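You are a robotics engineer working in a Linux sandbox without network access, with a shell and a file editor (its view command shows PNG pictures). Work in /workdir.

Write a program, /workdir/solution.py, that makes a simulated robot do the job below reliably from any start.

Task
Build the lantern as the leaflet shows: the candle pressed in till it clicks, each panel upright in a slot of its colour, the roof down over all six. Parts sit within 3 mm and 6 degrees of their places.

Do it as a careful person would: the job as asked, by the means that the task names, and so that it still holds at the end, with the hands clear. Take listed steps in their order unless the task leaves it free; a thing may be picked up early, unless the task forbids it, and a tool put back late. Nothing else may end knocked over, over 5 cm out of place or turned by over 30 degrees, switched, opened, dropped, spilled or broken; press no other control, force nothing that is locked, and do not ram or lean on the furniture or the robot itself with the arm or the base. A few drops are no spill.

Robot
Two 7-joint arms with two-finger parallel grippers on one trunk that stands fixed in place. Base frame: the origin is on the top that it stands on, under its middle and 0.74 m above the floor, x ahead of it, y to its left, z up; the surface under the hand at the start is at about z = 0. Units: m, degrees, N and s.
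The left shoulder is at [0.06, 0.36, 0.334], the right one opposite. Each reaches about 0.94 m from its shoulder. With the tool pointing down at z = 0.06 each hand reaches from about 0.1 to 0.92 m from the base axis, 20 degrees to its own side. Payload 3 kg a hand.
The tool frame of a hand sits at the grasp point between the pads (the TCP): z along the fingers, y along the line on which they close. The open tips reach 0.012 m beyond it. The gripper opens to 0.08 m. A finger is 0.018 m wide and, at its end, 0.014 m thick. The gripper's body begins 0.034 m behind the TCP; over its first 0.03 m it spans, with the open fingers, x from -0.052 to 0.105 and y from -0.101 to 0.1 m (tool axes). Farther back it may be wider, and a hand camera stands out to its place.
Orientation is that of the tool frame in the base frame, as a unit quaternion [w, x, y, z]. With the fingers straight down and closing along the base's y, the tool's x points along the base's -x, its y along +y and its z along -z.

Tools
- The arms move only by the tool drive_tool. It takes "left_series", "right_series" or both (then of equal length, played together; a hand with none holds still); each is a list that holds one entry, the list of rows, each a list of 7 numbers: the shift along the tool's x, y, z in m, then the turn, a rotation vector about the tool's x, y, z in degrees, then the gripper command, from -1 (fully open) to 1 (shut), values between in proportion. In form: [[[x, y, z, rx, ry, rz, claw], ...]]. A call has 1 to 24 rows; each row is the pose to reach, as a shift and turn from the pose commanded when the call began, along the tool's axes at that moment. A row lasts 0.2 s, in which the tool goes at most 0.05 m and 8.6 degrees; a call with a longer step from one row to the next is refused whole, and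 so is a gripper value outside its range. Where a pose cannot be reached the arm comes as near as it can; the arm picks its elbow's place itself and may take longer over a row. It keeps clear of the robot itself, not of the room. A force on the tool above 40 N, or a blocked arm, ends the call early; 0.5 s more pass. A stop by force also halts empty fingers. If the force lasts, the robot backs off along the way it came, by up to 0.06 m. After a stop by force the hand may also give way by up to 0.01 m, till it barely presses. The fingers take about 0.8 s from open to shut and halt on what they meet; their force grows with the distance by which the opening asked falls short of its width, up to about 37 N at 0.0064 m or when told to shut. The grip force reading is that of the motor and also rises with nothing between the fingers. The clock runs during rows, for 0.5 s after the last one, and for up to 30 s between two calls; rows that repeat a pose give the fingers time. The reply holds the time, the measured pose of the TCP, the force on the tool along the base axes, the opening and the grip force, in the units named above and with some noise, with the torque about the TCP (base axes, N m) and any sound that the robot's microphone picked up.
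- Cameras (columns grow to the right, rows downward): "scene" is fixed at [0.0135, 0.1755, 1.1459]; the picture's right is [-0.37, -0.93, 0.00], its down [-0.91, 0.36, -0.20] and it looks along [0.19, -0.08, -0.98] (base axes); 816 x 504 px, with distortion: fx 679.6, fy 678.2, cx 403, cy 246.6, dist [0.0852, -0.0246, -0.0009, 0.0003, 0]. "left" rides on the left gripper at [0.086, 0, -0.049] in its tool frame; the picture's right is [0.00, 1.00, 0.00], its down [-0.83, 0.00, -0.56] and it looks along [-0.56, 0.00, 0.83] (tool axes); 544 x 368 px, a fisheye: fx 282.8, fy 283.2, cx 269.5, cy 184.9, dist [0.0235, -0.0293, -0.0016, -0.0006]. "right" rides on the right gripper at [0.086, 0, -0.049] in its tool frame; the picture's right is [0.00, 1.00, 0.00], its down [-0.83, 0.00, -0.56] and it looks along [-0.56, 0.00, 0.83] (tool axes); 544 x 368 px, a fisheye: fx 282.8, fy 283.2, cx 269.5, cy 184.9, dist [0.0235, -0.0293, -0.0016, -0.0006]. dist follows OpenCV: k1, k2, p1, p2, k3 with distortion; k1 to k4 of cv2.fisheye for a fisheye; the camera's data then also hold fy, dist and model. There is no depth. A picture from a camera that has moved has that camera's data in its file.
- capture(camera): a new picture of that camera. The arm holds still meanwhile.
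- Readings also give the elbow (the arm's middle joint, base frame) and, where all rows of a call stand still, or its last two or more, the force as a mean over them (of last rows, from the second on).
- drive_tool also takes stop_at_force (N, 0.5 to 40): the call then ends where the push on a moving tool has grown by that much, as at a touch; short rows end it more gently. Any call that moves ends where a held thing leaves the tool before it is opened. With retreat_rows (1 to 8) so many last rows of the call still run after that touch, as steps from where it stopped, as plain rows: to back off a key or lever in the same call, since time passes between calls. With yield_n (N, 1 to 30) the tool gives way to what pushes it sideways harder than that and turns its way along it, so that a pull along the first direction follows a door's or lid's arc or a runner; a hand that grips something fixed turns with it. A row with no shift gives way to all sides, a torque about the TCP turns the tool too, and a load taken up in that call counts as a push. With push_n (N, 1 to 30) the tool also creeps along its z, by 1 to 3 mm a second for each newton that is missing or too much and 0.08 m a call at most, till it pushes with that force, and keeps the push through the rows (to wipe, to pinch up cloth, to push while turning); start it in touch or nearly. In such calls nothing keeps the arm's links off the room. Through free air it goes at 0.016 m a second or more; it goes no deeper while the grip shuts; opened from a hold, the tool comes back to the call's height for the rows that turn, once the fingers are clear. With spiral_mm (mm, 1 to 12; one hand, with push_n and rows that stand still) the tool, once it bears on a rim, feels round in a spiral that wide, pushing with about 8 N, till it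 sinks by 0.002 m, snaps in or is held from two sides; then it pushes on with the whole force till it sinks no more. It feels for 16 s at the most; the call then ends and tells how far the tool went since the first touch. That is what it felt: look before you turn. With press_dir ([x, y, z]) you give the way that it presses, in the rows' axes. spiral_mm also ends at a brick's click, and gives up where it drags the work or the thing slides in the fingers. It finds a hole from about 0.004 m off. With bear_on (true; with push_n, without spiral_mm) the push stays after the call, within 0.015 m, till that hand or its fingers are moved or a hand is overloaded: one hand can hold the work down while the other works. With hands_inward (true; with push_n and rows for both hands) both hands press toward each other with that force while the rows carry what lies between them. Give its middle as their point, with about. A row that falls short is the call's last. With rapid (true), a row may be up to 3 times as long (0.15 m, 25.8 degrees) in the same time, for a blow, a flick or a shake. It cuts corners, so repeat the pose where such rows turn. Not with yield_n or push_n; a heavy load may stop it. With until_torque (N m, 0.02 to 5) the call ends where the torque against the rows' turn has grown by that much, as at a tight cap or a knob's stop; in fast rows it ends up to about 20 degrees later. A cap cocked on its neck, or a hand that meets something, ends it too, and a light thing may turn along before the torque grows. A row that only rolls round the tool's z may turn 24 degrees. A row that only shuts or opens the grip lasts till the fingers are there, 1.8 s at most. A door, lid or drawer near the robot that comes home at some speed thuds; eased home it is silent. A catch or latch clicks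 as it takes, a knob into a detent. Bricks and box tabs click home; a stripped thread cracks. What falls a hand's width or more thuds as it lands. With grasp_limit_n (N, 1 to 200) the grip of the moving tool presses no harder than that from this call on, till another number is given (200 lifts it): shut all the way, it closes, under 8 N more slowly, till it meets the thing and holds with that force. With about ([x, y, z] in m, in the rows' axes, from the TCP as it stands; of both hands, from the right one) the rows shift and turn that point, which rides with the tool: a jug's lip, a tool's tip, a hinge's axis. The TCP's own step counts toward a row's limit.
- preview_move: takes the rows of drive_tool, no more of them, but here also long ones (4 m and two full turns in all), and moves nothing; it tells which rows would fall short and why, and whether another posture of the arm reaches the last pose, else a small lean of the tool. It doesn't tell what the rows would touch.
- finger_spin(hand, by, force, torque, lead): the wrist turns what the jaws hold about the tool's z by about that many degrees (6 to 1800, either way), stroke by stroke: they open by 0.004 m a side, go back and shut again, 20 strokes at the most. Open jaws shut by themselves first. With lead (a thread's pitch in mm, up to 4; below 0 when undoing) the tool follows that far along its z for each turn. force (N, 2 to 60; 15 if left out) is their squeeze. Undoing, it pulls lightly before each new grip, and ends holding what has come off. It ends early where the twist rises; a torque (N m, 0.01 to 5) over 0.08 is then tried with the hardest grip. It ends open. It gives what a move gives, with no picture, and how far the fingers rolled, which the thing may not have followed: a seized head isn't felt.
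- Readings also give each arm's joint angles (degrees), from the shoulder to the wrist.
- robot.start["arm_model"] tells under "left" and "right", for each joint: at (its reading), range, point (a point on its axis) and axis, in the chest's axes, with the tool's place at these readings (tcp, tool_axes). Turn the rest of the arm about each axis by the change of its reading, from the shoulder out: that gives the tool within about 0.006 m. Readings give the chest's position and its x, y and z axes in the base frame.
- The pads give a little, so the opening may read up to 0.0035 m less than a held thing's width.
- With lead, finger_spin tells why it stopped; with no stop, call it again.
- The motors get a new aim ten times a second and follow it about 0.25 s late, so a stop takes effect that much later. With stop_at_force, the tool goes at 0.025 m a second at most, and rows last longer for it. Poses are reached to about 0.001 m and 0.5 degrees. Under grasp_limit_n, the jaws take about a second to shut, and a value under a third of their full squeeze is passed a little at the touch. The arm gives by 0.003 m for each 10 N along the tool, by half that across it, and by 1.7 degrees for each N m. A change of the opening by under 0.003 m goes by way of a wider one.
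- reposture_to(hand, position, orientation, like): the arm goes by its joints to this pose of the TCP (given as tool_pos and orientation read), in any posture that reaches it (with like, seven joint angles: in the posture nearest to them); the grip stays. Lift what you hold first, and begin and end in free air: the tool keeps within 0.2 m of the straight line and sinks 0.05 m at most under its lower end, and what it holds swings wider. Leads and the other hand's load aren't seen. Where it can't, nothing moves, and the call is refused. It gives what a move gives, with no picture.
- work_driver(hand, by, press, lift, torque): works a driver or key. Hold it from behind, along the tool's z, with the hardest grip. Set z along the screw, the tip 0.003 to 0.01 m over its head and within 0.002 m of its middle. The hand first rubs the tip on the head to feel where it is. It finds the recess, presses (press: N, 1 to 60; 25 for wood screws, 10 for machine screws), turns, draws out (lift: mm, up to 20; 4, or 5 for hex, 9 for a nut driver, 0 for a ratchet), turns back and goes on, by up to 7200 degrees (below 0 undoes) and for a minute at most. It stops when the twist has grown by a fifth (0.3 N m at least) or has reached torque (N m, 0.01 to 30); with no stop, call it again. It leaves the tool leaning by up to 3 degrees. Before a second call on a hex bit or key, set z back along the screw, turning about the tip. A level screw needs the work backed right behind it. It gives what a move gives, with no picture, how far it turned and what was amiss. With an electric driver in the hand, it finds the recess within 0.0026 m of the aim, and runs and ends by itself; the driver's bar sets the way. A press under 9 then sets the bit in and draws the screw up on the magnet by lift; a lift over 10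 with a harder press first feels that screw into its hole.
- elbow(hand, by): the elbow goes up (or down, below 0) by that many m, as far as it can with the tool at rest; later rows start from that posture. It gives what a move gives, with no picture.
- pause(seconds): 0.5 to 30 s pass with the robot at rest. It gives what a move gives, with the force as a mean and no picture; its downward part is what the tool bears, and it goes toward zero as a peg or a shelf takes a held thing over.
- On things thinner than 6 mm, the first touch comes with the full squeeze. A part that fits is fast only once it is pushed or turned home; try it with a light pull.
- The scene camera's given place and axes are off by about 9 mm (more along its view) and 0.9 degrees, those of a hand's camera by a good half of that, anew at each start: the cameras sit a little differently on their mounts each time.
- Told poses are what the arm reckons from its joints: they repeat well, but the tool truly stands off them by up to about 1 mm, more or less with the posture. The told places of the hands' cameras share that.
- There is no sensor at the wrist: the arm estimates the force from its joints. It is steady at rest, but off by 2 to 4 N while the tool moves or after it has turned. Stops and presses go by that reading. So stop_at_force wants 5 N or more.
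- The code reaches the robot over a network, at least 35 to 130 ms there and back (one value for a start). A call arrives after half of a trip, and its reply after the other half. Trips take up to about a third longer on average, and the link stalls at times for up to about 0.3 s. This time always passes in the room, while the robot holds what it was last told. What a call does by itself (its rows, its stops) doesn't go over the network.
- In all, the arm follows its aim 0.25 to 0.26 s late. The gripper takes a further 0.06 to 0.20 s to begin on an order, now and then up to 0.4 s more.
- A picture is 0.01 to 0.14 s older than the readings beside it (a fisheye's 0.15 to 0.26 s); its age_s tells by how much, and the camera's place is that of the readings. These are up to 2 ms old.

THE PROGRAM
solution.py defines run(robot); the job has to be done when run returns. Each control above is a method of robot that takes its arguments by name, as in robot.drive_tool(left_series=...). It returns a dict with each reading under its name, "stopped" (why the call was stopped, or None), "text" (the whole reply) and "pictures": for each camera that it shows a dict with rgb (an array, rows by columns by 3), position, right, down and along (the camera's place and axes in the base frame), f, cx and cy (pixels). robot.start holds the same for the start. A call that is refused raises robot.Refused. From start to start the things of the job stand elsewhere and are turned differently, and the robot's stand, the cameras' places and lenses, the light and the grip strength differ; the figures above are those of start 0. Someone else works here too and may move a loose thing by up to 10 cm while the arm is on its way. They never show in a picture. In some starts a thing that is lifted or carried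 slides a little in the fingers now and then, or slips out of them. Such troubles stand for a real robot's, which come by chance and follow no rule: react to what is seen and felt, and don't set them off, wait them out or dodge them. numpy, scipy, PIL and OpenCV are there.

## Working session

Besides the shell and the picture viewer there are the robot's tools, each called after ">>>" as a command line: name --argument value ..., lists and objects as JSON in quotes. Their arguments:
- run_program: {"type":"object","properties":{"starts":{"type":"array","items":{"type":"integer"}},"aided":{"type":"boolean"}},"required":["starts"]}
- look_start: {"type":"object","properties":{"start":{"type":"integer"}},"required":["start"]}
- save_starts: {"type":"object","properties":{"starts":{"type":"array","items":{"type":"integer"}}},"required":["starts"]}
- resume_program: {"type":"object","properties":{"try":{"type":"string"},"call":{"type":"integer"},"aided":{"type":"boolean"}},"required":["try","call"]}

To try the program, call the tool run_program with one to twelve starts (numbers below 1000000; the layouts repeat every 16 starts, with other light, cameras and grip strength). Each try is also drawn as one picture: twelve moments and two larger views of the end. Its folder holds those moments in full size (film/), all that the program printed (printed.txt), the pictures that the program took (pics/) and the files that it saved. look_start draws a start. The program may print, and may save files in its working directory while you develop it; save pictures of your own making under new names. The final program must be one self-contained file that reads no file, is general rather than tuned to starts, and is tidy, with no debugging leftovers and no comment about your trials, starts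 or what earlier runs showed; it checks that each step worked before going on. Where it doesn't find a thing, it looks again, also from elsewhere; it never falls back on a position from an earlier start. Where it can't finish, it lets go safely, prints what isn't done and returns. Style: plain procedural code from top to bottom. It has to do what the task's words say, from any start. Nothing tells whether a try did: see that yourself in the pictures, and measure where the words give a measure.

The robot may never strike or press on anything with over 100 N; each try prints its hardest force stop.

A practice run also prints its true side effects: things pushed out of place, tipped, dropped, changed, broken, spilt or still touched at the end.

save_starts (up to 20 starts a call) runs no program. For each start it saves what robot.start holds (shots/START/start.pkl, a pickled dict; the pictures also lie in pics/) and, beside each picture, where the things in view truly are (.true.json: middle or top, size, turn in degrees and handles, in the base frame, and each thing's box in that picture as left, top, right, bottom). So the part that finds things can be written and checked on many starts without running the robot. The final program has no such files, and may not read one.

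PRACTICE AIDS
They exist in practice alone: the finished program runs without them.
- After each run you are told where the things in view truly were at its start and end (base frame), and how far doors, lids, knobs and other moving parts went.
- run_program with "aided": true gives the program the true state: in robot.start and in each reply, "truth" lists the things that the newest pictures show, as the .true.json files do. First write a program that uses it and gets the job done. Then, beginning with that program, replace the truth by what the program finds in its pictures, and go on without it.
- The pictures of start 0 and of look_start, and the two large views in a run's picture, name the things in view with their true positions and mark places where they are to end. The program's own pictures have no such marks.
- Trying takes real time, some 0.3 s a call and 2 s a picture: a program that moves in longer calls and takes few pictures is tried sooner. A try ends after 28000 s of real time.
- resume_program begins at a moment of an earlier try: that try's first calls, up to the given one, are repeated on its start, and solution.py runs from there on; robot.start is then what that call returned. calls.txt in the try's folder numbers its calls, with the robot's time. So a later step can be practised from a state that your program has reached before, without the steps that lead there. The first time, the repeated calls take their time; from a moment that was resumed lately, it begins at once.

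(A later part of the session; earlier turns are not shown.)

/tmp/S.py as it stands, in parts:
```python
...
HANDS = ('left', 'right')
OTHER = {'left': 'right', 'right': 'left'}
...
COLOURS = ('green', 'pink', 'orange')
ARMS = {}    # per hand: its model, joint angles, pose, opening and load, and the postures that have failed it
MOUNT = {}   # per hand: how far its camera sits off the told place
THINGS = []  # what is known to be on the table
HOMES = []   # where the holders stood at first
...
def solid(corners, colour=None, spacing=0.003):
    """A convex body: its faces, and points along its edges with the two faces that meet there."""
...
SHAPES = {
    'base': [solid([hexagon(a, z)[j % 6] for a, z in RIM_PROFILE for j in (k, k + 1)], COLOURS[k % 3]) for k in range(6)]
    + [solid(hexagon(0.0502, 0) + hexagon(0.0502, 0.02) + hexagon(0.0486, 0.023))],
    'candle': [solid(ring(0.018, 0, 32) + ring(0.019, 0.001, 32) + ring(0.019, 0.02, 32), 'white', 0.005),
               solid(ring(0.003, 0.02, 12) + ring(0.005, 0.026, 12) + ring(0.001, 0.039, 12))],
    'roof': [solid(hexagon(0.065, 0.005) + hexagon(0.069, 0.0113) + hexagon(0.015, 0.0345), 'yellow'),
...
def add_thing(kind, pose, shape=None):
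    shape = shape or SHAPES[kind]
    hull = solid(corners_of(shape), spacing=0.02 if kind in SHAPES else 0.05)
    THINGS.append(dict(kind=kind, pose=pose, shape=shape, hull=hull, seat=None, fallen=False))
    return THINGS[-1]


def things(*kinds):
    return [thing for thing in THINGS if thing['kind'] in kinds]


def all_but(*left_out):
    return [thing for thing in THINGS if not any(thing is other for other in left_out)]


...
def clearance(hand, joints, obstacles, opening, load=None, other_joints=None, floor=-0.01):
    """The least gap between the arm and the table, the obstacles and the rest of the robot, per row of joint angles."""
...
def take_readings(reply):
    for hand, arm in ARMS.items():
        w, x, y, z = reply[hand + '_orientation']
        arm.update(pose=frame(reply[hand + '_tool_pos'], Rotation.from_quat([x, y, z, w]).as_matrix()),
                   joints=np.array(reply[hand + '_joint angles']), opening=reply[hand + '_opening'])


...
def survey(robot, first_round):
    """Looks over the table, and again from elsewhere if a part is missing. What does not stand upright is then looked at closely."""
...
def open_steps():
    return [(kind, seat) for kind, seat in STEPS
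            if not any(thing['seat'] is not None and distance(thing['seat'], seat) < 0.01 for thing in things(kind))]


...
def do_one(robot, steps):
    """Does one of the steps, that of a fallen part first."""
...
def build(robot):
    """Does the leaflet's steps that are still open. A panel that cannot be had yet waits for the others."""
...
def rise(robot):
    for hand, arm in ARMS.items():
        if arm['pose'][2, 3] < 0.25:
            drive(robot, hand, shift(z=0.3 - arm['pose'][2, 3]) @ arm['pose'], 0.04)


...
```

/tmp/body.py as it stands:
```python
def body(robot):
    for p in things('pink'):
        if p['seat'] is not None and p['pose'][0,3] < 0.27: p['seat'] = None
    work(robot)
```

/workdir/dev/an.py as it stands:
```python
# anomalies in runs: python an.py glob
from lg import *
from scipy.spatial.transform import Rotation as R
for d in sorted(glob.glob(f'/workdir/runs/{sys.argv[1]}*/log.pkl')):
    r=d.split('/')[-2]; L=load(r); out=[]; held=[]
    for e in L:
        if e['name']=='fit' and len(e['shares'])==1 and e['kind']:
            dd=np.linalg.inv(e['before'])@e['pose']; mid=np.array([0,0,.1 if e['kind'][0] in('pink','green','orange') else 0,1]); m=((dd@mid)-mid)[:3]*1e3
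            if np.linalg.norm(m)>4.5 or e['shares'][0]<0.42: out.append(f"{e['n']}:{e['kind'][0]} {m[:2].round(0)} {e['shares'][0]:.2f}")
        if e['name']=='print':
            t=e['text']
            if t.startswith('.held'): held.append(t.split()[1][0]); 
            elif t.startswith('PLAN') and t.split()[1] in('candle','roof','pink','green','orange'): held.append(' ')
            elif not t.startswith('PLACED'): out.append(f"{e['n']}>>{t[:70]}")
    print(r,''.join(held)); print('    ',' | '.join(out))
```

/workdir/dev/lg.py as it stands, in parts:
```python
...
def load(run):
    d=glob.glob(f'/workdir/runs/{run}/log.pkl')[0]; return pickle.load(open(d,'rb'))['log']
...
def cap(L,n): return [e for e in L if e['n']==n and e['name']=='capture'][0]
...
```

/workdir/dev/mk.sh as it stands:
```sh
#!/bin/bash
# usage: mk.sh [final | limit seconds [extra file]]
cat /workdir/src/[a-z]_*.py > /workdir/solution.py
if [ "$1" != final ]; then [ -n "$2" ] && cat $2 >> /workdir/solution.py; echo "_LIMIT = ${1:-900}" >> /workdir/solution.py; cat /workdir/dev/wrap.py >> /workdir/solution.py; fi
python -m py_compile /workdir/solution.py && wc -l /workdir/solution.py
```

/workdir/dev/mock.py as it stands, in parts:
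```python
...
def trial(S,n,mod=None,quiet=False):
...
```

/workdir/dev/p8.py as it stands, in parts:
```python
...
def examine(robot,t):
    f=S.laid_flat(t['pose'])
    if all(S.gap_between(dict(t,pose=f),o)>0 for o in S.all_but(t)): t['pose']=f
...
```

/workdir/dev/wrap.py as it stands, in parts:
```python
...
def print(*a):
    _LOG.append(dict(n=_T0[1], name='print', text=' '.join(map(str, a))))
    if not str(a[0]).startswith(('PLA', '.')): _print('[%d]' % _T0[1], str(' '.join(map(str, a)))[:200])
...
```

```bash
cd /workdir; cat src/c_plan.py src/d_move.py; cat dev/mock.py | head -120
```

```text
# ---------------------------------------------------------------- planning the arms' postures

# Balls (x, y, z, radius) that fill the hand, in the tool frame.
HAND_BALLS = np.array([[x, y, -0.052, 0.018] for x in (-0.014, 0.014) for y in np.linspace(-0.086, 0.086, 9)]
                      + [[0, y, -0.085, 0.032] for y in np.linspace(-0.075, 0.075, 5)]
                      + [[0.088, 0, -0.058, 0.025], [0.055, 0, -0.075, 0.025], [-0.036, 0, -0.06, 0.019]]
                      + [[0, 0, z, 0.05] for z in (-0.135, -0.19, -0.24)])
LOAD_BALLS = {'candle': [[0, 0, 0.012, 0.022]],
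              'roof': [[*point, 0.022] for point in ring(0.058, 0.012, 12)] + [[0, 0, 0.03, 0.04]],
              **{colour: [[x, 0, z, 0.016] for x in (-0.014, 0.014) for z in (0.012, 0.04, 0.068, 0.096)] for colour in COLOURS}}


def forward(hand, joints):
    """The tool's poses and the joints' points and axes, for rows of joint angles."""
    model, joints = ARMS[hand]['model'], np.atleast_2d(joints)
    points, axes = np.zeros((2, len(joints), 7, 3))
    pose = np.tile(np.eye(4), (len(joints), 1, 1))
    for j, (point, axis) in enumerate(zip(model['points'], model['axes'])):
        rotation = pose[:, :3, :3]
        points[:, j], axes[:, j] = rotation @ point + pose[:, :3, 3], rotation @ axis
        by, cross = np.radians(joints[:, j] - model['at'][j])[:, None, None], np.cross(np.eye(3), axis)
        pose[:, :3, :3] = rotation @ (np.eye(3) + np.sin(by) * cross + (1 - np.cos(by)) * (cross @ cross))
        pose[:, :3, 3] = points[:, j] - pose[:, :3, :3] @ point
    return pose @ model['tool'], points, axes


def cramp(hand, joints):
    """Per joint, from 0 to 1, how near it is to its upper limit, and from 0 to -1 to its lower one."""
    low, high = ARMS[hand]['model']['range'].T
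    return (1 - (high - joints) / [20, 15, 20, 14, 20, 15, 20]).clip(0) - (1 - (joints - low) / [20, 15, 20, 45, 20, 12, 20]).clip(0)


def solve(hand, goals, joints, rounds, ease=0.0):
    """Joint angles near the given ones that bring the tool to the goals, and which of them do; with ease, they shun their limits."""
    low, high = ARMS[hand]['model']['range'].T + [[2.5], [-2.5]]
    for k in range(rounds):
        poses, points, axes = forward(hand, joints)
        twist = Rotation.from_matrix(goals[..., :3, :3] @ poses[:, :3, :3].transpose(0, 2, 1)).as_rotvec()
        error = np.hstack([goals[..., :3, 3] - poses[:, :3, 3], 0.3 * twist])[..., None]
        effect = np.concatenate([np.cross(axes, poses[:, None, :3, 3] - points), 0.3 * axes], 2)
        drift = -np.radians(ease * (k < rounds - 5) * cramp(hand, joints))[..., None]
        for _ in range(2):
            jacobian = effect.transpose(0, 2, 1)
            step = np.degrees(drift + effect @ np.linalg.solve(jacobian @ effect + 1e-4 * np.eye(6), error - jacobian @ drift))[..., 0]
            movable = ~((joints <= low) & (step < 0) | (joints >= high) & (step > 0))[..., None]
            effect, drift = effect * movable, drift * movable
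        joints = np.clip(joints + step * 20 / np.abs(step).max(1, keepdims=True).clip(20), low, high)
    return joints, np.linalg.norm(error[..., 0], axis=1) < 5e-4


def balls(hand, joints, opening, load=None):
    """Centres and radii of balls that fill the arm, from the shoulder out, then the hand and its load."""
    poses, points, axes = forward(hand, joints)
    shoulder, upper, elbow, wrist = points[:, 1], points[:, 2], points[:, 3], points[:, 4]
    fore = axes[:, 4] * ((elbow - wrist) * axes[:, 4]).sum(1, keepdims=True)
    inward = -SIDE[hand] * axes[:, 5]
    arm = [(shoulder - [0, 0, z], 0.065) for z in (0.1, 0.17)] + [(shoulder + s * axes[:, 1], 0.065) for s in (-0.06, 0, 0.06)]
    arm += [(shoulder + t * (upper - shoulder), 0.065) for t in (0.3, 0.55, 0.8)] + [(elbow + s * axes[:, 3], 0.065) for s in (-0.05, 0.05)]
    arm += [(wrist + t * fore, 0.062) for t in (0.8, 0.6)] + [(wrist + t * fore + 0.08 * inward, 0.04) for t in (0.45, 0.3, 0.15)]
    arm += [(wrist + s * inward, 0.052) for s in (-0.005, 0.075)]
    local = [HAND_BALLS] + [[[0, s * (opening / 2 + 0.006), 0.002, 0.01], [0, s * (opening / 2 + 0.01), -0.02, 0.014]] for s in (-1, 1)]
    if load:
        filling = np.array(LOAD_BALLS[load['kind']])
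        local.append(np.column_stack([apply(load['in_hand'], filling[:, :3]), filling[:, 3]]))
    local = np.vstack(local)
    centres = local[:, :3] @ poses[:, :3, :3].transpose(0, 2, 1) + poses[:, None, :3, 3]
    return np.hstack([np.stack([centre for centre, _ in arm], 1), centres]), np.r_[[radius for _, radius in arm], local[:, 3]]


def clearance(hand, joints, obstacles, opening, load=None, other_joints=None, floor=-0.01):
    """The least gap between the arm and the table, the obstacles and the rest of the robot, per row of joint angles."""
    centres, radii = balls(hand, joints, opening, load)
    other = ARMS[OTHER[hand]]
    theirs, their_radii = balls(OTHER[hand], other['joints'] if other_joints is None else other_joints, other['opening'])
    gaps = np.where(np.arange(len(radii)) < 5, np.inf, centres[..., 2] - floor)
    for part, pose in [(part, np.eye(4)) for part in FIXTURES] + [(thing['hull'], thing['pose']) for thing in obstacles]:
        planes = part['planes'] @ inverse(pose)
        gaps[:, 5:] = np.minimum(gaps[:, 5:], (centres[:, 5:] @ planes[:, :3].T + planes[:, 3]).max(2))
    for centre, radius in zip(theirs[0], their_radii):
        if radius > 0.02:
            gaps = np.minimum(gaps, np.linalg.norm(centres - centre, axis=2) - radius - 0.012)
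    for k in range(6):
        gaps[:, 12:] = np.minimum(gaps[:, 12:], np.linalg.norm(centres[:, 12:] - centres[:, k, None], axis=2) - radii[k] - 0.01)
    return (gaps - radii).min(1)


def parked(hand, busy):
    """Joint angles that swing an idle arm outward, its shoulder turned so as to leave most room at the busy point."""
    swung = lambda facing: np.array([facing, -25, -72 - 0.82 * facing, 133 - 0.36 * facing, 0, 65 + 0.35 * facing, -45])
    joints, (x, y) = ARMS[hand]['joints'], busy[:2] - ARMS[hand]['model']['points'][1, :2]
    if np.hypot(x, y) < 0.34:
        return swung(np.clip(25 * round(np.degrees(np.arctan2(-SIDE[hand] * y, x)) / 25), -25, 50))
    return joints if np.abs(joints - swung(joints[0])).max() < 10 else swung(0)


def first_guesses(hand, goals):
    """Postures to start the search from: the arm facing each goal, with the elbow more or less to either side."""
    towards = goals[:, :2, 3] - ARMS[hand]['model']['points'][1, :2]
    facing = -SIDE[hand] * np.degrees(np.arctan2(towards[:, 1], towards[:, 0]))
    elbows = [[-0.8 * s, 15 + 0.8 * abs(s), s, 125, -s, 60, -45] for s in (0, -25, 25, -50, 50, -75, 75)]
    elbows += [[-s, -30, s, 150, 0.6 * s, 50, -45] for s in (-35, 35, -70, 70)]
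    guesses = (np.array(elbows) + facing[:, None, None] * np.eye(7)[0]).reshape(-1, 7)
    poses, _, axes = forward(hand, guesses)
    have, want = poses[:, :3, 1], np.repeat(goals[:, :3, 1], len(elbows), 0)
    guesses[:, 6] += np.degrees(np.arctan2((np.cross(have, want) * axes[:, 6]).sum(1), (have * want).sum(1)))
    return guesses


def postures(hand, chains, obstacles, opening, load=None, other_joints=None):
    """For each chain of tool poses the strain of its best posture (inf if there is none), and that posture at its first pose.

    A load counts at the first pose only, since the later ones bring it into touch."""
    chains = np.array(chains)
    other_joints = parked(OTHER[hand], chains[0, -1, :3, 3]) if other_joints is None else other_joints
    joints = first_guesses(hand, chains[:, 0])
    tries = len(joints) // len(chains)
    strain, alive = np.zeros(len(joints)), np.arange(len(joints))
    for k in range(chains.shape[1]):
        joints, reached = solve(hand, chains[alive // tries, k], joints, 10 if k else 28, ease=0 if k else 8)
        if k == 0:
            first = joints
        gap = clearance(hand, joints, obstacles, opening, None if k else load, other_joints)
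        cost = 6 * (cramp(hand, joints) ** 2).sum(1) + ((joints[:, [2, 4]] / 70) ** 2).sum(1) + 5 * (1 - gap / 0.02).clip(0) ** 2
        strain[alive] = np.where(reached & (gap > 0.002), np.maximum(strain[alive], cost), np.inf)
        joints, alive = joints[np.isfinite(strain[alive])], alive[np.isfinite(strain[alive])]
        if not len(alive):
            break
    strain += np.abs(first - ARMS[hand]['joints']).sum(1) / 600
    for failed in ARMS[hand]['failed']:
        strain += 20 * (np.abs(first - failed).max(1) < 8)
    best = strain.reshape(-1, tries).argmin(1) + tries * np.arange(len(chains))
    return strain[best], first[best]


def route(hand, goal):
    """Postures that lead from the present one to the goal, with free room along the straight ways between them."""
    arm = ARMS[hand]
    ends = np.array([arm['joints'], goal])
    weights = np.array([1, 1, 1, 1, 0.7, 0.7, 0.4])
    gaps = lambda joints: clearance(hand, joints, all_but(arm['load']), arm['opening'], arm['load'], floor=0.09)
    end_gaps = gaps(ends)

    def free(a, b):
        way = np.linspace(a, b, 3 + int(np.abs((b - a) * weights).max() / 1.5))
        from_ends = np.abs((way[:, None] - ends) * weights).max(2)
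        return (gaps(way) > np.minimum(0.02, (end_gaps - 0.004 + from_ends * 0.001).min(1))).all()

    if free(*ends):
        return [goal]
    between = np.linspace(*ends, 5)
    nodes = [solve(hand, shift(x, 0, z) @ forward(hand, between)[0], between, 20)[0] for x in (0, -0.08) for z in (0.05, 0.12, 0.2)]
    nodes += [between - [0, back, 0, -back / 3, 0, 0, 0] for back in (20, 40, 60)]
    nodes += [np.linspace(*ends, 100) + np.random.default_rng(0).normal(0, 22, (100, 7))]
    nodes = np.clip(np.vstack(nodes), *(arm['model']['range'].T + [[8], [-8]]))
    nodes = np.vstack([ends, nodes[gaps(nodes) > 0.025][:70]])
    length = np.linalg.norm((nodes[:, None] - nodes) * weights, axis=2) + 20
    a, b = np.triu_indices(len(nodes), 1)
    tight = gaps((nodes[a] + nodes[b]) / 2) < np.minimum(0.02, end_gaps.min())
    length[a[tight], b[tight]] = length[b[tight], a[tight]] = np.inf
    for _ in range(150):
        before = shortest_path(length, indices=1, return_predecessors=True)[1]
        if before[0] < 0:
            break
        path = [0]
        while path[-1] != 1:
            path.append(before[path[-1]])
        blocked = [(a, b) for a, b in zip(path, path[1:]) if not free(nodes[a], nodes[b])]
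        if not blocked:
            return nodes[path[1:]]
        for a, b in blocked:
            length[a, b] = length[b, a] = np.inf
    raise Trouble('there is no free way for the %s arm' % hand)


def load_model(hand, start):
    told, chest = start['arm_model'][hand], frame(start['chest position'], np.array(start['chest axes']).T)
    axes = np.array(told['axis']) @ chest[:3, :3].T
    ranges = np.array(told['range'], float)
    ranges[5, 0] = 10  # folded any further, the hand comes too near the forearm
    return dict(at=np.array(told['at']), range=ranges, points=apply(chest, told['point']),
                axes=axes / np.linalg.norm(axes, axis=1, keepdims=True),
                tool=chest @ frame(told['tcp'], Rotation.from_matrix(np.array(told['tool_axes']).T).as_matrix()))


# ---------------------------------------------------------------- moving

def take_readings(reply):
    for hand, arm in ARMS.items():
        w, x, y, z = reply[hand + '_orientation']
        arm.update(pose=frame(reply[hand + '_tool_pos'], Rotation.from_quat([x, y, z, w]).as_matrix()),
                   joints=np.array(reply[hand + '_joint angles']), opening=reply[hand + '_opening'])


def command(robot, hand, goal, control, arguments):
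    """Makes one call that moves a hand to a goal. Returns its reply, which also tells whether the hand arrived."""
    arm = ARMS[hand]
    try:
        reply = control(**arguments)
    except robot.Refused as refusal:
        raise Trouble('the %s arm refused to move: %s' % (hand, refusal))
    take_readings(reply)
    load = arm['load']
    if load:
        load['pose'] = arm['pose'] @ load['in_hand']
        if arm['opening'] < load['width'] / 2:
            arm['load'] = None
            set_fingers(robot, hand, load['width'])
            raise Trouble('%s slipped out of the fingers' % name_of(load['kind']))
    return dict(reply, arrived=not reply['stopped'] and distance(arm['pose'], goal) < 0.005 and angle(arm['pose'], goal) < 2.5)


def follow(robot, hand, poses, **options):
    """Moves a hand through the poses, one a row."""
    arm = ARMS[hand]
    steps = [inverse(arm['pose']) @ pose for pose in poses]
    rows = [[*step[:3, 3].tolist(), *Rotation.from_matrix(step[:3, :3]).as_rotvec(degrees=True).tolist(), arm['claw']] for step in steps]
    return command(robot, hand, poses[-1], robot.drive_tool, {hand + '_series': [rows], **options})


def drive(robot, hand, goal, step, rest=1, **options):
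    """Moves a hand straight towards a goal, at most step m a row."""
    start = ARMS[hand]['pose']
    relative = inverse(start) @ goal
    whole = np.r_[relative[:3, 3], Rotation.from_matrix(relative[:3, :3]).as_rotvec()]
    count = min(int(max(distance(start, goal) / step, angle(start, goal) / 7)) + 1, 24 - rest)
    return follow(robot, hand, [start @ nudge(whole * min(k / count, 1)) for k in range(1, count + rest + 1)], **options)


def glide(robot, hand, goal, step=0.035, **options):
    """Moves a hand straight to a goal. The force reading jumps at times, so only a second stop counts."""
    if not any(drive(robot, hand, goal, step, **options)['arrived'] for _ in range(2)):
        ARMS[hand]['failed'].append(ARMS[hand]['posture'])
        raise Trouble('the %s hand did not get through' % hand)


def set_fingers(robot, hand, opening):
    arm = ARMS[hand]
    if arm['claw'] != 1 - opening / 0.04:
        arm['claw'] = 1 - opening / 0.04
        drive(robot, hand, arm['pose'], 1, rest=0)


def travel(robot, hand, joints):
    """Takes an arm to a posture, by a free way and in legs that are short enough to be followed closely."""
    arm = ARMS[hand]
    for node in route(hand, joints):
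        legs = int(np.abs((node - arm['joints']) / [60, 60, 60, 60, 100, 100, 180]).max()) + 1
        for stop in np.linspace(arm['joints'], node, legs + 1)[1:]:
            pose = forward(hand, stop)[0][0]
            x, y, z, w = Rotation.from_matrix(pose[:3, :3]).as_quat().tolist()
            reply = command(robot, hand, pose, robot.reposture_to,
                            dict(hand=hand, position=pose[:3, 3].tolist(), orientation=[w, x, y, z], like=stop.tolist()))
            if not reply['arrived']:
                raise Trouble('the %s arm was stopped on its way (%s)' % (hand, reply['stopped']))


def reach(robot, hand, chains, obstacles, extra_strain=0.0):
    """Takes an arm to the start of the chain of poses that it follows best, and returns which. An idle other arm makes way."""
    arm, idle = ARMS[hand], ARMS[OTHER[hand]]
    aside = parked(OTHER[hand], chains[0][-1][:3, 3])
    if not idle['load'] and np.abs(idle['joints'] - aside).max() > 10:
        try:
            travel(robot, OTHER[hand], aside)
        except Trouble as trouble:
            print(trouble)
    for _ in range(4):
        strain, joints = postures(hand, chains, obstacles, arm['opening'], arm['load'], idle['joints'])
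        best, load = np.argmin(strain + extra_strain), arm['load']
        if not np.isfinite(strain[best]):
            break
        try:
            arm['posture'] = joints[best]
            travel(robot, hand, arm['posture'])
            return best
        except Trouble as trouble:
            if arm['load'] is not load:
                raise
            print(trouble)
            arm['failed'].append(arm['posture'])
            drive(robot, hand, shift(z=0.05 * (arm['pose'][2, 3] < 0.35)) @ arm['pose'], 0.03)
    raise Trouble('the %s hand cannot get where it is needed' % hand)


def look(robot, hand):
    """A picture from a hand's camera, taken once the arm has settled."""
    arm = ARMS[hand]
    command(robot, hand, arm['pose'], robot.pause, dict(seconds=0.5))
    return make_view(hand, robot.capture(camera=hand)['pictures'][hand], arm['pose'], arm['opening'])

from lib import *; from lay import *
import time,copy
from scipy.spatial.transform import Rotation as R
class Refused(Exception): pass
class Mock:
    """Kinematic stand-in: the world is the program's own belief."""
    Refused=Refused
    def __init__(s,S,n,mod=None):
        s.S=S; s.start=setup(S,n)
        if mod: mod(S)
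        s.world=list(S.THINGS); s.q={h:np.array(s.start[h+'_joint angles']) for h in S.HANDS}; s.open={h:.08 for h in S.HANDS}
        s.calls=0; s.pics=0; s.clock=0; s.mingap=1; s.width=0
    def reply(s,stopped=None,text=''):
        r=dict(stopped=stopped,text=text); s.calls+=1
        if s.calls>1500: raise SystemExit('calls')
        for h in s.S.HANDS:
            T=s.S.forward(h,s.q[h])[0][0]; x,y,z,w=R.from_matrix(T[:3,:3]).as_quat()
            r.update({h+'_tool_pos':T[:3,3],h+'_orientation':[w,x,y,z],h+'_joint angles':s.q[h],h+'_opening':s.open[h],h+'_ft_force':[0,0,0]})
        return r
    def pause(s,seconds): s.clock+=seconds; return s.reply()
    def capture(s,camera): s.pics+=1; return dict(pictures={camera:None})
    def reposture_to(s,hand,position,orientation,like):
        s.clock+=.9+np.abs(np.array(like)-s.q[hand]).max()/35; s.q[hand]=np.array(like); return s.reply()
    def drive_tool(s,left_series=None,right_series=None,stop_at_force=None,**k):
        S=s.S; h='left' if left_series else 'right'; rows=(left_series or right_series)[0]; assert 1<=len(rows)<=24
        T0=S.forward(h,s.q[h])[0][0]; prev=np.zeros(6); s.clock+=.5+.2*len(rows); t=S.ARMS[h]['load']
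        for row in rows:
            d=np.array(row[:6])-prev; prev=np.array(row[:6]); assert np.linalg.norm(d[:3])<=.05 and np.linalg.norm(d[3:])<=8.6,(d,)
            G=T0@S.frame(row[:3],R.from_rotvec(row[3:6],degrees=True).as_matrix())
            if t and stop_at_force:
                P=G@t['in_hand']; z=S.apply(P,t['hull']['corners'])[:,2].min() if t['kind']!='roof' else P[2,3]
                over=[w['kind'] for w in S.things('base','holder') if S.gap_to(w,[*P[:2,3],.01])<0]
                floor=0 if not over else .111 if t['kind']=='roof' else .006
                if z<floor-.0015:
                    s.q[h]=S.solve(h,S.shift(z=floor-z)@G,s.q[h][None],15)[0][0]; return s.reply('force','heard: snap')
            q,ok=S.solve(h,G,s.q[h][None],15); s.q[h]=q[0]
            if not ok[0]: return s.reply()
            want=.04*(1-row[6]); s.open[h]=want if want>1e-6 else (t['width'] if t else s.width)-.0005
        return s.reply()
def trial(S,n,mod=None,quiet=False):
    m=Mock(S,n,mod); out=[]
    S.print=lambda *a: out.append(' '.join(map(str,a)))
    S.make_view=lambda hand,*a: dict(hand=hand,fingers=[])
    def find(views):
        S.THINGS[:]=m.world; return []
    S.find_things=find
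    def fit(views,shape,pose,*a,calibrate=None,**k):
        if calibrate: S.MOUNT[calibrate]=np.ones(6)*1e-9
        return pose,np.ones(len(views))
    if not hasattr(S,'_close'): S._close=S.close_on
    def close(robot,hand,thing,grip,width): m.width=width; S._close(robot,hand,thing,grip,width)
    S.close_on=close
    S.measure_panel=lambda view,tool,thing:(tool@thing['in_hand'],1)
    S.fit=fit; t=time.time(); S.run(m)
    built=sum(t['seat'] is not None for t in S.THINGS)
    if not quiet: print(n,'built',built,'calls',m.calls,'pics',m.pics,'clock %.0f cpu %.0f'%(m.clock,time.time()-t),' '.join('{%s}'%o[10:] if 'drag' in o else o.split()[-2][0]+o.split()[-1] for o in out if o.startswith('PLAN')),[o for o in out if not o.startswith(('PLA','.'))],flush=True)
    return built,out
if __name__=='__main__':
    S=build()
    for n in map(int,sys.argv[1:]): trial(S,n)
```

```bash
cd /workdir/dev; cat x6.py; cat res.py; cat b6.py b7.py; cat p8.py; cat wrap.py
```

```text
_take = take
_DROP = {}
def take(robot, hand, thing, later_strain):
    _take(robot, hand, thing, later_strain)
    if not _DROP:
        rng = np.random.default_rng(int(abs(MOUNT['left'][0]) * 1e9))
        _DROP.update(rng=rng, left=int(rng.integers(_DROP_RANGE[0], _DROP_RANGE[1] + 1)) + 1)
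    _DROP['left'] -= 1
    if _DROP['left'] == 0:
        rng, arm = _DROP['rng'], ARMS[hand]
        t = rng.uniform(0, 0.8)
        d = t * (things('base')[0]['pose'][:2, 3] - arm['pose'][:2, 3]); d *= min(1, 0.17 / (np.linalg.norm(d) + 1e-9))
        goal = shift(*d, 0.02 * t) @ arm['pose'] @ turn('y', rng.uniform(-8, 8)) @ turn('x', rng.uniform(-8, 8)) @ turn('z', t * rng.uniform(-40, 40))
        rel = inverse(arm['pose']) @ goal
        whole = np.r_[rel[:3, 3], Rotation.from_matrix(rel[:3, :3]).as_rotvec(degrees=True)]
        claw = 1 - (thing['width'] + 0.006) / 0.04
        rows = [[*(whole * k / 8).tolist(), 1 if k < 6 else claw] for k in range(1, 9)] + [[*whole.tolist(), claw]] * 3
        take_readings(robot.drive_tool(**{hand + '_series': [rows]}))
        print('forced drop', thing['kind'], round(t, 2), arm['pose'][:3, 3].round(3))
        drive(robot, hand, arm['pose'], 1, rest=0)
        drive(robot, hand, arm['pose'], 1, rest=2)
_DROP_RANGE = (1, 6)
# usage: res.py RUN CAPTURE body.py [limit]  -> solution.py that restores the program's state at that capture and runs body(robot)
from lg import *
import base64,subprocess
L=load(sys.argv[1]); n=int(sys.argv[2]); e=cap(L,n)
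blob=base64.b64encode(pickle.dumps(dict(arms=e['arms'],mount=e['mount'],things=e['things']))).decode()
open('/tmp/extra.py','w').write('''

def _restore(robot):
    import base64, pickle
    s = pickle.loads(base64.b64decode(%r))
    THINGS.clear(); MOUNT.update(s['mount']); ARMS.update(s['arms'])
    for t in s['things']:
        x = add_thing(t['kind'], t['pose'], None if t['kind'] in SHAPES else [solid(t['corners'], spacing=9)])
        x.update({k: v for k, v in t.items() if k != 'corners'})
    for a in ARMS.values():
        if a['load']:
            x = min(things(a['load']['kind']), key=lambda t: distance(t['pose'], a['pose'] @ a['load']['in_hand']))
            x.update(in_hand=a['load']['in_hand'], width=a['load']['width']); x['grip'] = a['load'].get('grip'); x['grip'] = min(grips_for(x['kind'])[0], key=lambda g: angle(g, inverse(x['in_hand']))) if x['grip'] is None else x['grip']; a['load'] = x
''' % blob + open(sys.argv[3]).read() + '''
def run(robot):
    _restore(robot); body(robot)
''')
subprocess.run(['./mk.sh',sys.argv[4] if len(sys.argv)>4 else '800','/tmp/extra.py'])
def body(robot):
    HOMES[:] = [h['pose'] for h in things('holder')]
    print('done', work(robot))
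    rise(robot)
def body(robot):
    take_readings(robot.start)
    HOMES[:] = [h['pose'] for h in things('holder')]
    try:
        print('rescued', rescue(robot, [t for t in THINGS if t['fallen']][0]))
        deliver(robot)
    except Trouble as t:
        print(t)
    rise(robot)
# whole rest of the job in the mock, from a fallen panel on
from p2 import *
from lg import load,cap,restore
import resource
S=build()
S.inspect=lambda r:None
def examine(robot,t):
    f=S.laid_flat(t['pose'])
    if all(S.gap_between(dict(t,pose=f),o)>0 for o in S.all_but(t)): t['pose']=f
S.examine=examine
def work(robot):
    S.HOMES[:]=[h['pose'] for h in S.things('holder')]
    for k in range(2):
        try: S.rise(robot); S.build(robot); return True
        except S.Trouble as t: S.print(t)
S.work=work
for name,d in dict(drag=lambda r,h,o:'drag %s %s'%(h['kind'],((o@h['pose'])[:2,3]-h['pose'][:2,3]).round(2)),draw_along=lambda r,h,t,p,tl,o:'draw %s %.2f'%(o,S.distance(p[-1]@t['pose'],t['pose'])),pick_up=lambda *a:'pick').items():
    def wrap(f,d):
        def g(*a): S.print(d(*a)); return f(*a)
        return g
    setattr(S,name,wrap(getattr(S,name),d))
run0=S.run
for c in sys.argv[1:]:
    a,b=c.split(':')
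    def mod(S):
        if a.isdigit(): scene(S,int(a),int(b))
        else:
            L=load(a); restore(S,cap(L,int(b))); f=[x for x in L if x['n']==int(b) and x['name']=='fit']
            [t for t in S.THINGS if t['fallen']][0]['pose']=f[-1]['pose']
        keep=list(S.THINGS)
        def w(robot): S.THINGS[:]=keep; return work(robot)
        S.work=w
    t=time.time(); n,out=trial(S,int(a) if a.isdigit() else int(a.split('start')[1])%16,mod,quiet=True)
    print(c,'built',n,'%.0f s'%(time.time()-t),resource.getrusage(0).ru_maxrss//1024,'MB',out,flush=True)


# ======== development wrapper: logging and a wall-clock guard
import time as _time, pickle as _pickle
_LOG = []
_T0 = [0, 0]
class _Spy:
    def __init__(self, robot):
        self._r = robot; self.start = robot.start; self.Refused = robot.Refused
    def __getattr__(self, name):
        f = getattr(self._r, name)
        def call(**k):
            if _time.time() - _T0[0] > _LIMIT or _T0[1] > 900:
                raise SystemExit('guard')
            _T0[1] += 1
            try:
                r = f(**k)
            except self._r.Refused as e:
                _LOG.append(dict(n=_T0[1], name=name, args=k, refused=str(e))); _T0[1] -= 0
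                raise
            odd = [l for l in r['text'].split('\n') if not l.startswith(('left_', 'right_', 'chest', 'clock', 'left joints allow', 'right joints allow', 'taken', 'head pan'))]
            e = dict(n=_T0[1], name=name, args=k, reply={a: b for a, b in r.items() if a != 'pictures'}, odd=odd, wall=_time.time() - _T0[0])
            if name == 'capture':
                e.update(arms={h: dict(a, load=a['load'] and dict(kind=a['load']['kind'], in_hand=a['load']['in_hand'], grip=a['load']['grip'], width=a['load']['width'])) for h, a in ARMS.items()},
                         mount=dict(MOUNT), things=[dict(kind=t['kind'], pose=t['pose'], seat=t['seat'], fallen=t['fallen'], corners=t['hull']['corners']) for t in THINGS],
                         jpg=cv2.imencode('.png', r['pictures'][k['camera']]['rgb'])[1], pic={a: b for a, b in r['pictures'][k['camera']].items() if a != 'rgb'})
            _LOG.append(e)
            return r
        return call
_fit = fit
_QUIET = [False]
_best_fit = best_fit
def best_fit(view, shape, guesses, *a):
    start = len(_LOG)
    out = _best_fit(view, shape, guesses, *a)
    fits = _LOG[start:]
    _LOG[start:] = [dict(fits[0], pose=out[0], shares=np.array([out[1]]), first=out[0] is fits[0]['pose'])]
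    return out
def fit(views, shape, pose, *a, **k):
    out = _fit(views, shape, pose, *a, **k)
    _LOG.append(dict(n=_T0[1], name='fit', kind=[n for n, s in SHAPES.items() if s[0] is shape[0]], before=pose, pose=out[0], shares=out[1], held=len(a) > 2))
    return out
_print = print
def print(*a):
    _LOG.append(dict(n=_T0[1], name='print', text=' '.join(map(str, a))))
    if not str(a[0]).startswith(('PLA', '.')): _print('[%d]' % _T0[1], str(' '.join(map(str, a)))[:200])
def _trace(name, describe):
    f = globals()[name]
    def g(*a, **k):
        print('PLAN', describe(*a, **k)); return f(*a, **k)
    globals()[name] = g
_trace('take', lambda robot, hand, t, later: '%s %s %s %s' % (t['kind'], t['pose'][:2, 3].round(3), hand, round(later.min(), 1)))
_trace('drag', lambda robot, host, offset: 'drag %s %s' % (host['kind'], ((offset @ host['pose'])[:2, 3] - host['pose'][:2, 3]).round(3)))
_trace('pull_by_flame', lambda robot, hand, c, g, offset: 'pull %s %s' % (hand, offset[:2, 3].round(3)))
_trace('examine', lambda robot, t: 'examine %s %s' % (t['kind'], t['pose'][:3, 3].round(3)))
_trace('draw_along', lambda robot, hand, t, path, tools, o: 'draw %s %s %s to %s %s' % (t['kind'], hand, o, (path[-1] @ laid_flat(t['pose']))[:2, 3].round(3), round(yaw_of(path[-1] @ laid_flat(t['pose'])))))
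_trace('pick_up', lambda robot, t, hand, grip, w, o: 'pick %s %s %s %s' % (t['kind'], hand, grip[:3, 3].round(3), w))
_trace('reseat', lambda robot, roof, pose: 'reseat %s' % (pose[:3, 3] - roof['pose'][:3, 3]).round(4))
_measure_load = measure_load
def measure_load(view, hand):
    t = ARMS[hand]['load']; before = t['in_hand']
    _measure_load(view, hand)
    print('.held', t['kind'], (inverse(before) @ t['in_hand'])[:3, 3].round(4), round(angle(before, t['in_hand']), 1))
_run = run
def run(robot):
    _T0[:] = _time.time(), 0; _LOG.clear()
    try:
        _run(_Spy(robot))
    except SystemExit:
        _print('GUARD')
    finally:
        _pickle.dump(dict(log=_LOG, start={a: b for a, b in robot.start.items() if a != 'pictures'}), open('log.pkl', 'wb'))
        _print('calls', _T0[1], 'wall %.0f' % (_time.time() - _T0[0]), 'began', _time.strftime('%H:%M:%S', _time.gmtime(_T0[0])), 'built', sum(t['seat'] is not None for t in THINGS))
```

```bash
cd /workdir/dev; cat > /tmp/t10.py <<'E'
import sys; sys.path.insert(0,'/workdir/dev')
from mock import *
import traceback
S=build()
_r=S.route
def route(hand,goal):
    try: return _r(hand,goal)
    except S.Trouble:
        print('route fail',hand,S.ARMS[hand]['joints'].round(),np.round(goal),'other',S.ARMS[S.OTHER[hand]]['joints'].round(),[f.name for f in traceback.extract_stack()][-7:], 'gaps',S.clearance(hand,np.array([S.ARMS[hand]['joints'],goal]),S.all_but(S.ARMS[hand]['load']),S.ARMS[hand]['opening'],S.ARMS[hand]['load'],floor=.09)); raise
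S.route=route
trial(S,10)
E
OMP_NUM_THREADS=1 python /tmp/t10.py; ls ../runs | grep -E "^03[6-9]"; grep -n "capture" ../runs/039_start23/calls.txt | tail -12; cat ../runs/039_start23/printed.txt | tail -20; cat ../runs/039_start30/printed.txt | tail -20
```

```text
route fail right [-25. -25. -52. 142.   0.  56. -45.] [  50.  -25. -113.  115.    0.   82.  -45.] other [65. 51. 11. 68. 37. 54. 88.] ['build', 'do_one', 'deliver', 'place', 'reach', 'travel', 'route'] gaps [0.033 0.006]
10 built 8 calls 245 pics 38 clock 357 cpu 46  ['there is no free way for the right arm']
036_start136
036_start137
036_start138
036_start139
036_start140
036_start141
038_start133
039_start16
039_start18
039_start21
039_start23
039_start26
039_start28
039_start30
039_start31
614:614 1240.8 s capture
617:617 1245.0 s capture
620:620 1249.5 s capture
626:626 1264.8 s capture
630:630 1270.5 s capture
633:633 1275.0 s capture
639:639 1286.0 s capture
643:643 1291.5 s capture
646:646 1294.9 s capture
649:649 1311.4 s capture
653:653 1320.1 s capture
656:656 1326.4 s capture
[114] forced drop pink 0.44 [ 0.228 -0.069  0.256]
[116] the pink panel slipped out of the fingers
[288] neither hand can get the pink panel
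[351] neither hand can get the pink panel
[412] neither hand can get the pink panel
[473] neither hand can get the pink panel
[534] neither hand can get the pink panel
[595] neither hand can get the pink panel
[656] neither hand can get the pink panel
[657] Not done: the pink panel, the roof.
calls 657 wall 1352 began 18:22:49 built 6
[90] forced drop orange 0.66 [0.23  0.079 0.26 ]
[92] the orange panel slipped out of the fingers
[205] the orange panel did not stay in its place
[321] the orange panel did not stay in its place
[413] the right arm refused to move: it found no way there; nothing moved
[456] the orange panel did not stay in its place
[584] the orange panel did not stay in its place
[694] the right arm refused to move: it found no way there; nothing moved
[728] the orange panel did not stay in its place
[861] the right arm refused to move: it found no way there; nothing moved
[864] the right arm refused to move: it found no way there; nothing moved
[866] the right arm refused to move: it found no way there; nothing moved
[900] the orange panel did not stay in its place
GUARD
calls 901 wall 1650 began 18:22:49 built 1
```

```bash
cd /workdir/dev; cat > res2.py <<'E'
# usage: res2.py body.py limit RUN:CAPTURE ...  -> like res.py, the state is chosen by the joint angles at the resumed moment
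from lg import *
import base64,subprocess
states=[]
for c in sys.argv[3:]:
    a,b=c.split(':'); e=cap(load(a),int(b)); states.append(dict(arms=e['arms'],mount=e['mount'],things=e['things']))
blob=base64.b64encode(pickle.dumps(states)).decode()
open('/tmp/extra.py','w').write('''

def _restore(robot):
    import base64, pickle
    s = min(pickle.loads(base64.b64decode(%r)), key=lambda s: sum(np.abs(s['arms'][h]['joints'] - robot.start[h + '_joint angles']).sum() for h in HANDS))
    THINGS.clear(); MOUNT.update(s['mount']); ARMS.update(s['arms'])
    for t in s['things']:
        if t['kind'] == 'unknown': continue
        x = add_thing(t['kind'], t['pose'], None if t['kind'] in SHAPES else [solid(t['corners'], spacing=9)])
        x.update({k: v for k, v in t.items() if k != 'corners'})
''' % blob + open(sys.argv[1]).read() + '''
def run(robot):
    _restore(robot); body(robot)
''')
subprocess.run(['./mk.sh',sys.argv[2],'/tmp/extra.py'])
E
cat > b8.py <<'E'
def body(robot):
    take_readings(robot.start)
    HOMES[:] = [h['pose'] for h in things('holder')]
    for attempt in range(3):
        try:
            rise(robot)
            if attempt or not any(t['fallen'] for t in THINGS):
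                survey(robot, attempt)
            do_one(robot, [(kind, seat) for kind, seat in open_steps() if kind in COLOURS] or open_steps())
            break
        except Trouble as t:
            print(t)
    rise(robot)
E
for r in 039_start23 039_start30 039_start16; do echo $r; python - <<E
from lg import *
L=load('$r')
for e in L:
    if e['name']=='print' and e['n']<330 and not e['text'].startswith('.'): print(e['n'],e['text'][:100])
print([e['n'] for e in L if e['name']=='capture' and e['n']<330])
E
done
```

```text
039_start23
50 PLAN candle [ 0.243 -0.388] left 0.0
72 PLAN orange [0.211 0.191] right 2.1
100 PLAN pink [0.171 0.024] left 0.4
114 forced drop pink 0.44 [ 0.228 -0.069  0.256]
116 the pink panel slipped out of the fingers
166 PLAN examine pink [ 0.206 -0.101  0.028]
176 PLAN pink [0.368 0.128] left 0.4
203 PLAN green [0.368 0.214] left 0.2
226 PLAN orange [0.371 0.042] left 1.1
259 PLAN green [0.192 0.108] right 2.2
288 neither hand can get the pink panel
[6, 10, 13, 19, 23, 26, 29, 33, 37, 43, 46, 50, 56, 66, 82, 91, 99, 108, 121, 124, 127, 134, 137, 140, 146, 150, 153, 159, 163, 166, 169, 173, 176, 184, 194, 202, 208, 217, 225, 231, 242, 250, 258, 270, 279, 287, 296, 300, 303, 310, 314, 317, 323, 326, 329]
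039_start30
50 PLAN candle [ 0.206 -0.256] left 0.5
73 PLAN orange [0.21  0.243] right 1.6
90 forced drop orange 0.66 [0.23  0.079 0.26 ]
92 the orange panel slipped out of the fingers
145 PLAN examine orange [0.184 0.062 0.006]
158 PLAN orange [ 0.448 -0.014] left 0.2
205 the orange panel did not stay in its place
255 PLAN examine orange [ 0.255 -0.021  0.003]
264 PLAN examine orange [0.183 0.063 0.006]
277 PLAN pick orange left [-0.    -0.01   0.045] 0.054
321 the orange panel did not stay in its place
[5, 9, 12, 18, 22, 25, 28, 32, 36, 43, 46, 50, 57, 67, 84, 100, 103, 106, 113, 116, 119, 125, 129, 132, 138, 142, 145, 151, 154, 158, 163, 173, 181, 189, 197, 205, 211, 215, 218, 224, 228, 231, 237, 240, 243, 249, 252, 255, 258, 261, 264, 270, 273, 277, 282, 293, 305, 313, 321, 329]
039_start16
49 PLAN candle [ 0.157 -0.108] left 0.8
70 PLAN drag holder [0.03  0.001]
88 PLAN orange [0.378 0.255] right 0.1
100 forced drop orange 0.58 [0.352 0.133 0.258]
102 the orange panel slipped out of the fingers
128 PLAN examine orange [0.345 0.201 0.017]
142 PLAN orange [0.295 0.371] right 0.3
171 PLAN pink [0.376 0.34 ] right 0.2
195 PLAN green [0.279 0.287] right 0.3
219 PLAN pink [0.265 0.202] right 0.2
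243 PLAN green [0.373 0.424] left 0.4
271 neither hand can get the orange panel
296 PLAN examine orange [0.346 0.199 0.016]
309 neither hand can get the orange panel
[6, 10, 13, 19, 23, 26, 29, 32, 36, 42, 45, 49, 55, 64, 79, 87, 94, 109, 112, 115, 122, 125, 128, 134, 138, 142, 152, 162, 170, 176, 186, 194, 201, 210, 218, 225, 234, 242, 252, 262, 270, 276, 279, 282, 289, 293, 296, 302, 306, 309, 314, 317, 320, 326, 329]
```

```bash
cd /workdir/dev; cat > b8.py <<'E'
def body(robot):
    take_readings(robot.start)
    HOMES[:] = [h['pose'] for h in things('holder')]
    for attempt in range(2):
        try:
            rise(robot)
            if attempt:
                survey(robot, attempt)
            else:
                examine(robot, [t for t in THINGS if t['fallen']][0])
            do_one(robot, [(kind, seat) for kind, seat in open_steps() if kind in COLOURS] or open_steps())
            break
        except Trouble as t:
            print(t)
    rise(robot)
E
python res2.py b8.py 500 039_start23:176 039_start30:158; grep -nE "^(17[4-7]) " ../runs/039_start23/calls.txt;  grep -nE "^(15[6-9]) " ../runs/039_start30/calls.txt; OMP_NUM_THREADS=1 timeout 250 python p8.py 039_start16:142; python lg.py 039_start16 pics 3 134 138 142
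```

```text
1770 /workdir/solution.py
174:174 304.4 s reposture_to
175:175 305.6 s pause
176:176 305.9 s capture
177:177 315.6 s drive_tool
156:156 298.6 s reposture_to
157:157 299.7 s pause
158:158 299.8 s capture
159:159 331.3 s drive_tool
039_start16:142 built 6 76 s 353 MB ['drag holder [-0.03  0.01]', 'drag holder [-0.03  0.  ]', 'drag holder [0.03 0.  ]', 'neither hand can get the orange panel', 'neither hand can get the orange panel', 'Not done: the orange panel, the roof.']
```

View /workdir/view/a.png

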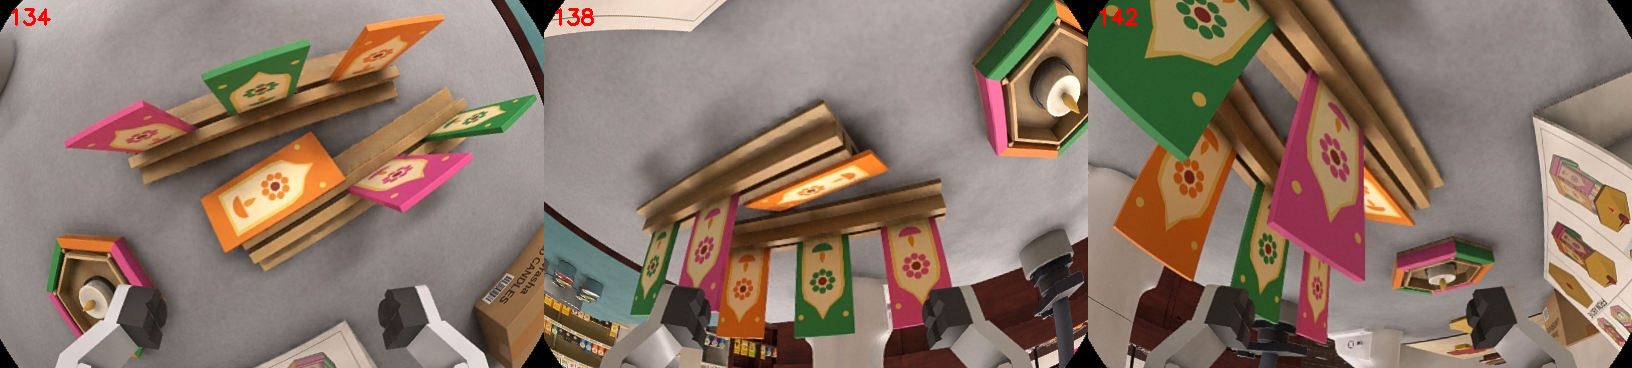

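>>> resume_program --try "039_start23" --call 176 --aided true

```text
start 23: the program ran to its end; ended at 396 s after 50 calls; force stops 0; side effects: none; picture: runs/040_start23/film.png
truly, at the start (base frame, m): lantern base middle [0.267, -0.176, 0.012], turned 46.0 degrees; pink panel middle [0.171, 0.023, 0.064], turned -104.0 degrees; orange panel middle [0.213, 0.19, 0.064], turned -104.0 degrees; green panel middle [0.368, 0.214, 0.064], turned -89.0 degrees; pink panel middle [0.369, 0.128, 0.064], turned -89.0 degrees; orange panel middle [0.37, 0.042, 0.064], turned -89.0 degrees; green panel middle [0.192, 0.107, 0.064], turned -104.0 degrees; lantern roof middle [0.416, -0.585, 0.034], turned 84.0 degrees; battery candle middle [0.244, -0.388, 0.02], turned -137.0 degrees; leaflet middle [0.594, -0.156, 0.133], turned -91.0 degrees; candle carton middle [0.64, 0.285, 0.035], turned -84.0 degrees; lantern kit carton middle [0.63, -0.645, 0.075], turned -94.0 degrees; panel holder middle [0.369, 0.128, 0.012], turned -89.0 degrees
truly, at the end (base frame, m): lantern base middle [0.267, -0.176, 0.012], turned 46.0 degrees; pink panel middle [0.305, -0.212, 0.064], turned -134.0 degrees; orange panel middle [0.318, -0.161, 0.064], turned -74.0 degrees; green panel middle [0.368, 0.214, 0.064], turned -89.0 degrees; pink panel middle [0.369, 0.128, 0.064], turned -89.0 degrees; orange panel middle [0.37, 0.042, 0.064], turned -89.0 degrees; green panel middle [0.192, 0.107, 0.064], turned -104.0 degrees; lantern roof middle [0.416, -0.585, 0.034], turned 84.0 degrees; battery candle middle [0.267, -0.176, 0.026], turned 149.0 degrees; salt cup middle [0.28, 0.75, 0.018], turned -90.0 degrees; cardamom cup middle [0.26, 0.845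, 0.018], turned -90.0 degrees; turmeric cup middle [0.35, 0.825, 0.018], turned -90.0 degrees; chili cup middle [0.37, 0.735, 0.018], turned -90.0 degrees; mustard seed cup middle [0.35, 0.915, 0.018], turned -90.0 degrees; leaflet middle [0.594, -0.156, 0.133], turned -91.0 degrees; cumin cup middle [0.435, 0.865, 0.018], turned -90.0 degrees
calls 50 wall 66 began 19:19:51 built 3
```

>>> resume_program --try "039_start30" --call 158 --aided true

```text
start 30: the program ran to its end; ended at 588 s after 124 calls; force stops 2, the hardest at 40 N; side effects: none; picture: runs/041_start30/film.png
truly, at the start (base frame, m): lantern base middle [0.221, -0.119, 0.012], turned -53.0 degrees; pink panel middle [0.243, 0.074, 0.064], turned -79.0 degrees; orange panel middle [0.211, 0.243, 0.064], turned -79.0 degrees; green panel middle [0.418, 0.155, 0.064], turned -79.0 degrees; pink panel middle [0.434, 0.071, 0.064], turned -79.0 degrees; orange panel middle [0.45, -0.014, 0.064], turned -79.0 degrees; green panel middle [0.227, 0.159, 0.064], turned -79.0 degrees; lantern roof middle [0.359, -0.457, 0.034], turned -137.0 degrees; battery candle middle [0.206, -0.256, 0.02], turned 173.0 degrees; leaflet middle [0.599, -0.165, 0.133], turned -90.0 degrees; panel holder middle [0.434, 0.071, 0.012], turned -79.0 degrees; candle carton middle [0.64, 0.335, 0.035], turned -84.0 degrees; panel holder middle [0.227, 0.159, 0.012], turned -79.0 degrees; lantern kit carton middle [0.63, -0.595, 0.075], turned -94.0 degrees
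truly, at the end (base frame, m): lantern base middle [0.28, -0.154, 0.012], turned -54.0 degrees; pink panel middle [0.243, 0.074, 0.064], turned -79.0 degrees; orange panel middle [0.275, -0.101, 0.064], turned 6.0 degrees; green panel middle [0.418, 0.155, 0.064], turned -79.0 degrees; pink panel middle [0.434, 0.071, 0.064], turned -79.0 degrees; orange panel middle [0.45, -0.014, 0.064], turned -79.0 degrees; green panel middle [0.227, 0.159, 0.064], turned -79.0 degrees; lantern roof middle [0.359, -0.457, 0.034], turned -137.0 degrees; battery candle middle [0.28, -0.154, 0.026], turned -180.0 degrees; panel holder middle [0.434, 0.071, 0.012], turned -79.0 degrees; panel holder middle [0.227, 0.159, 0.012], turned -79.0 degrees; leaflet middle [0.599, -0.165, 0.133], turned -90.0 degrees
calls 124 wall 338 began 19:24:10 built 2
```

```bash
cd /workdir/dev; python an.py 040 | tail -20; python an.py 041 | tail
```

```text
040_start23 pp
     1>>PLAN examine pink [ 0.206 -0.101  0.028] | 11>>PLAN pick pink left [0.013 0.    0.045] 0.0035
041_start30 oo
     1>>PLAN examine orange [0.184 0.062 0.006] | 11>>PLAN drag base [ 0.061 -0.035] | 26>>PLAN examine orange [0.184 0.061 0.003] | 35>>PLAN draw orange left 0 to [ 0.157 -0.025] 10 | 44>>PLAN examine orange [ 0.157 -0.025  0.002] | 57>>PLAN draw orange left 0 to [ 0.154 -0.036] 10 | 68>>PLAN examine orange [ 0.154 -0.036  0.002] | 81>>PLAN pick orange left [-0.    -0.01   0.045] 0.054
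```

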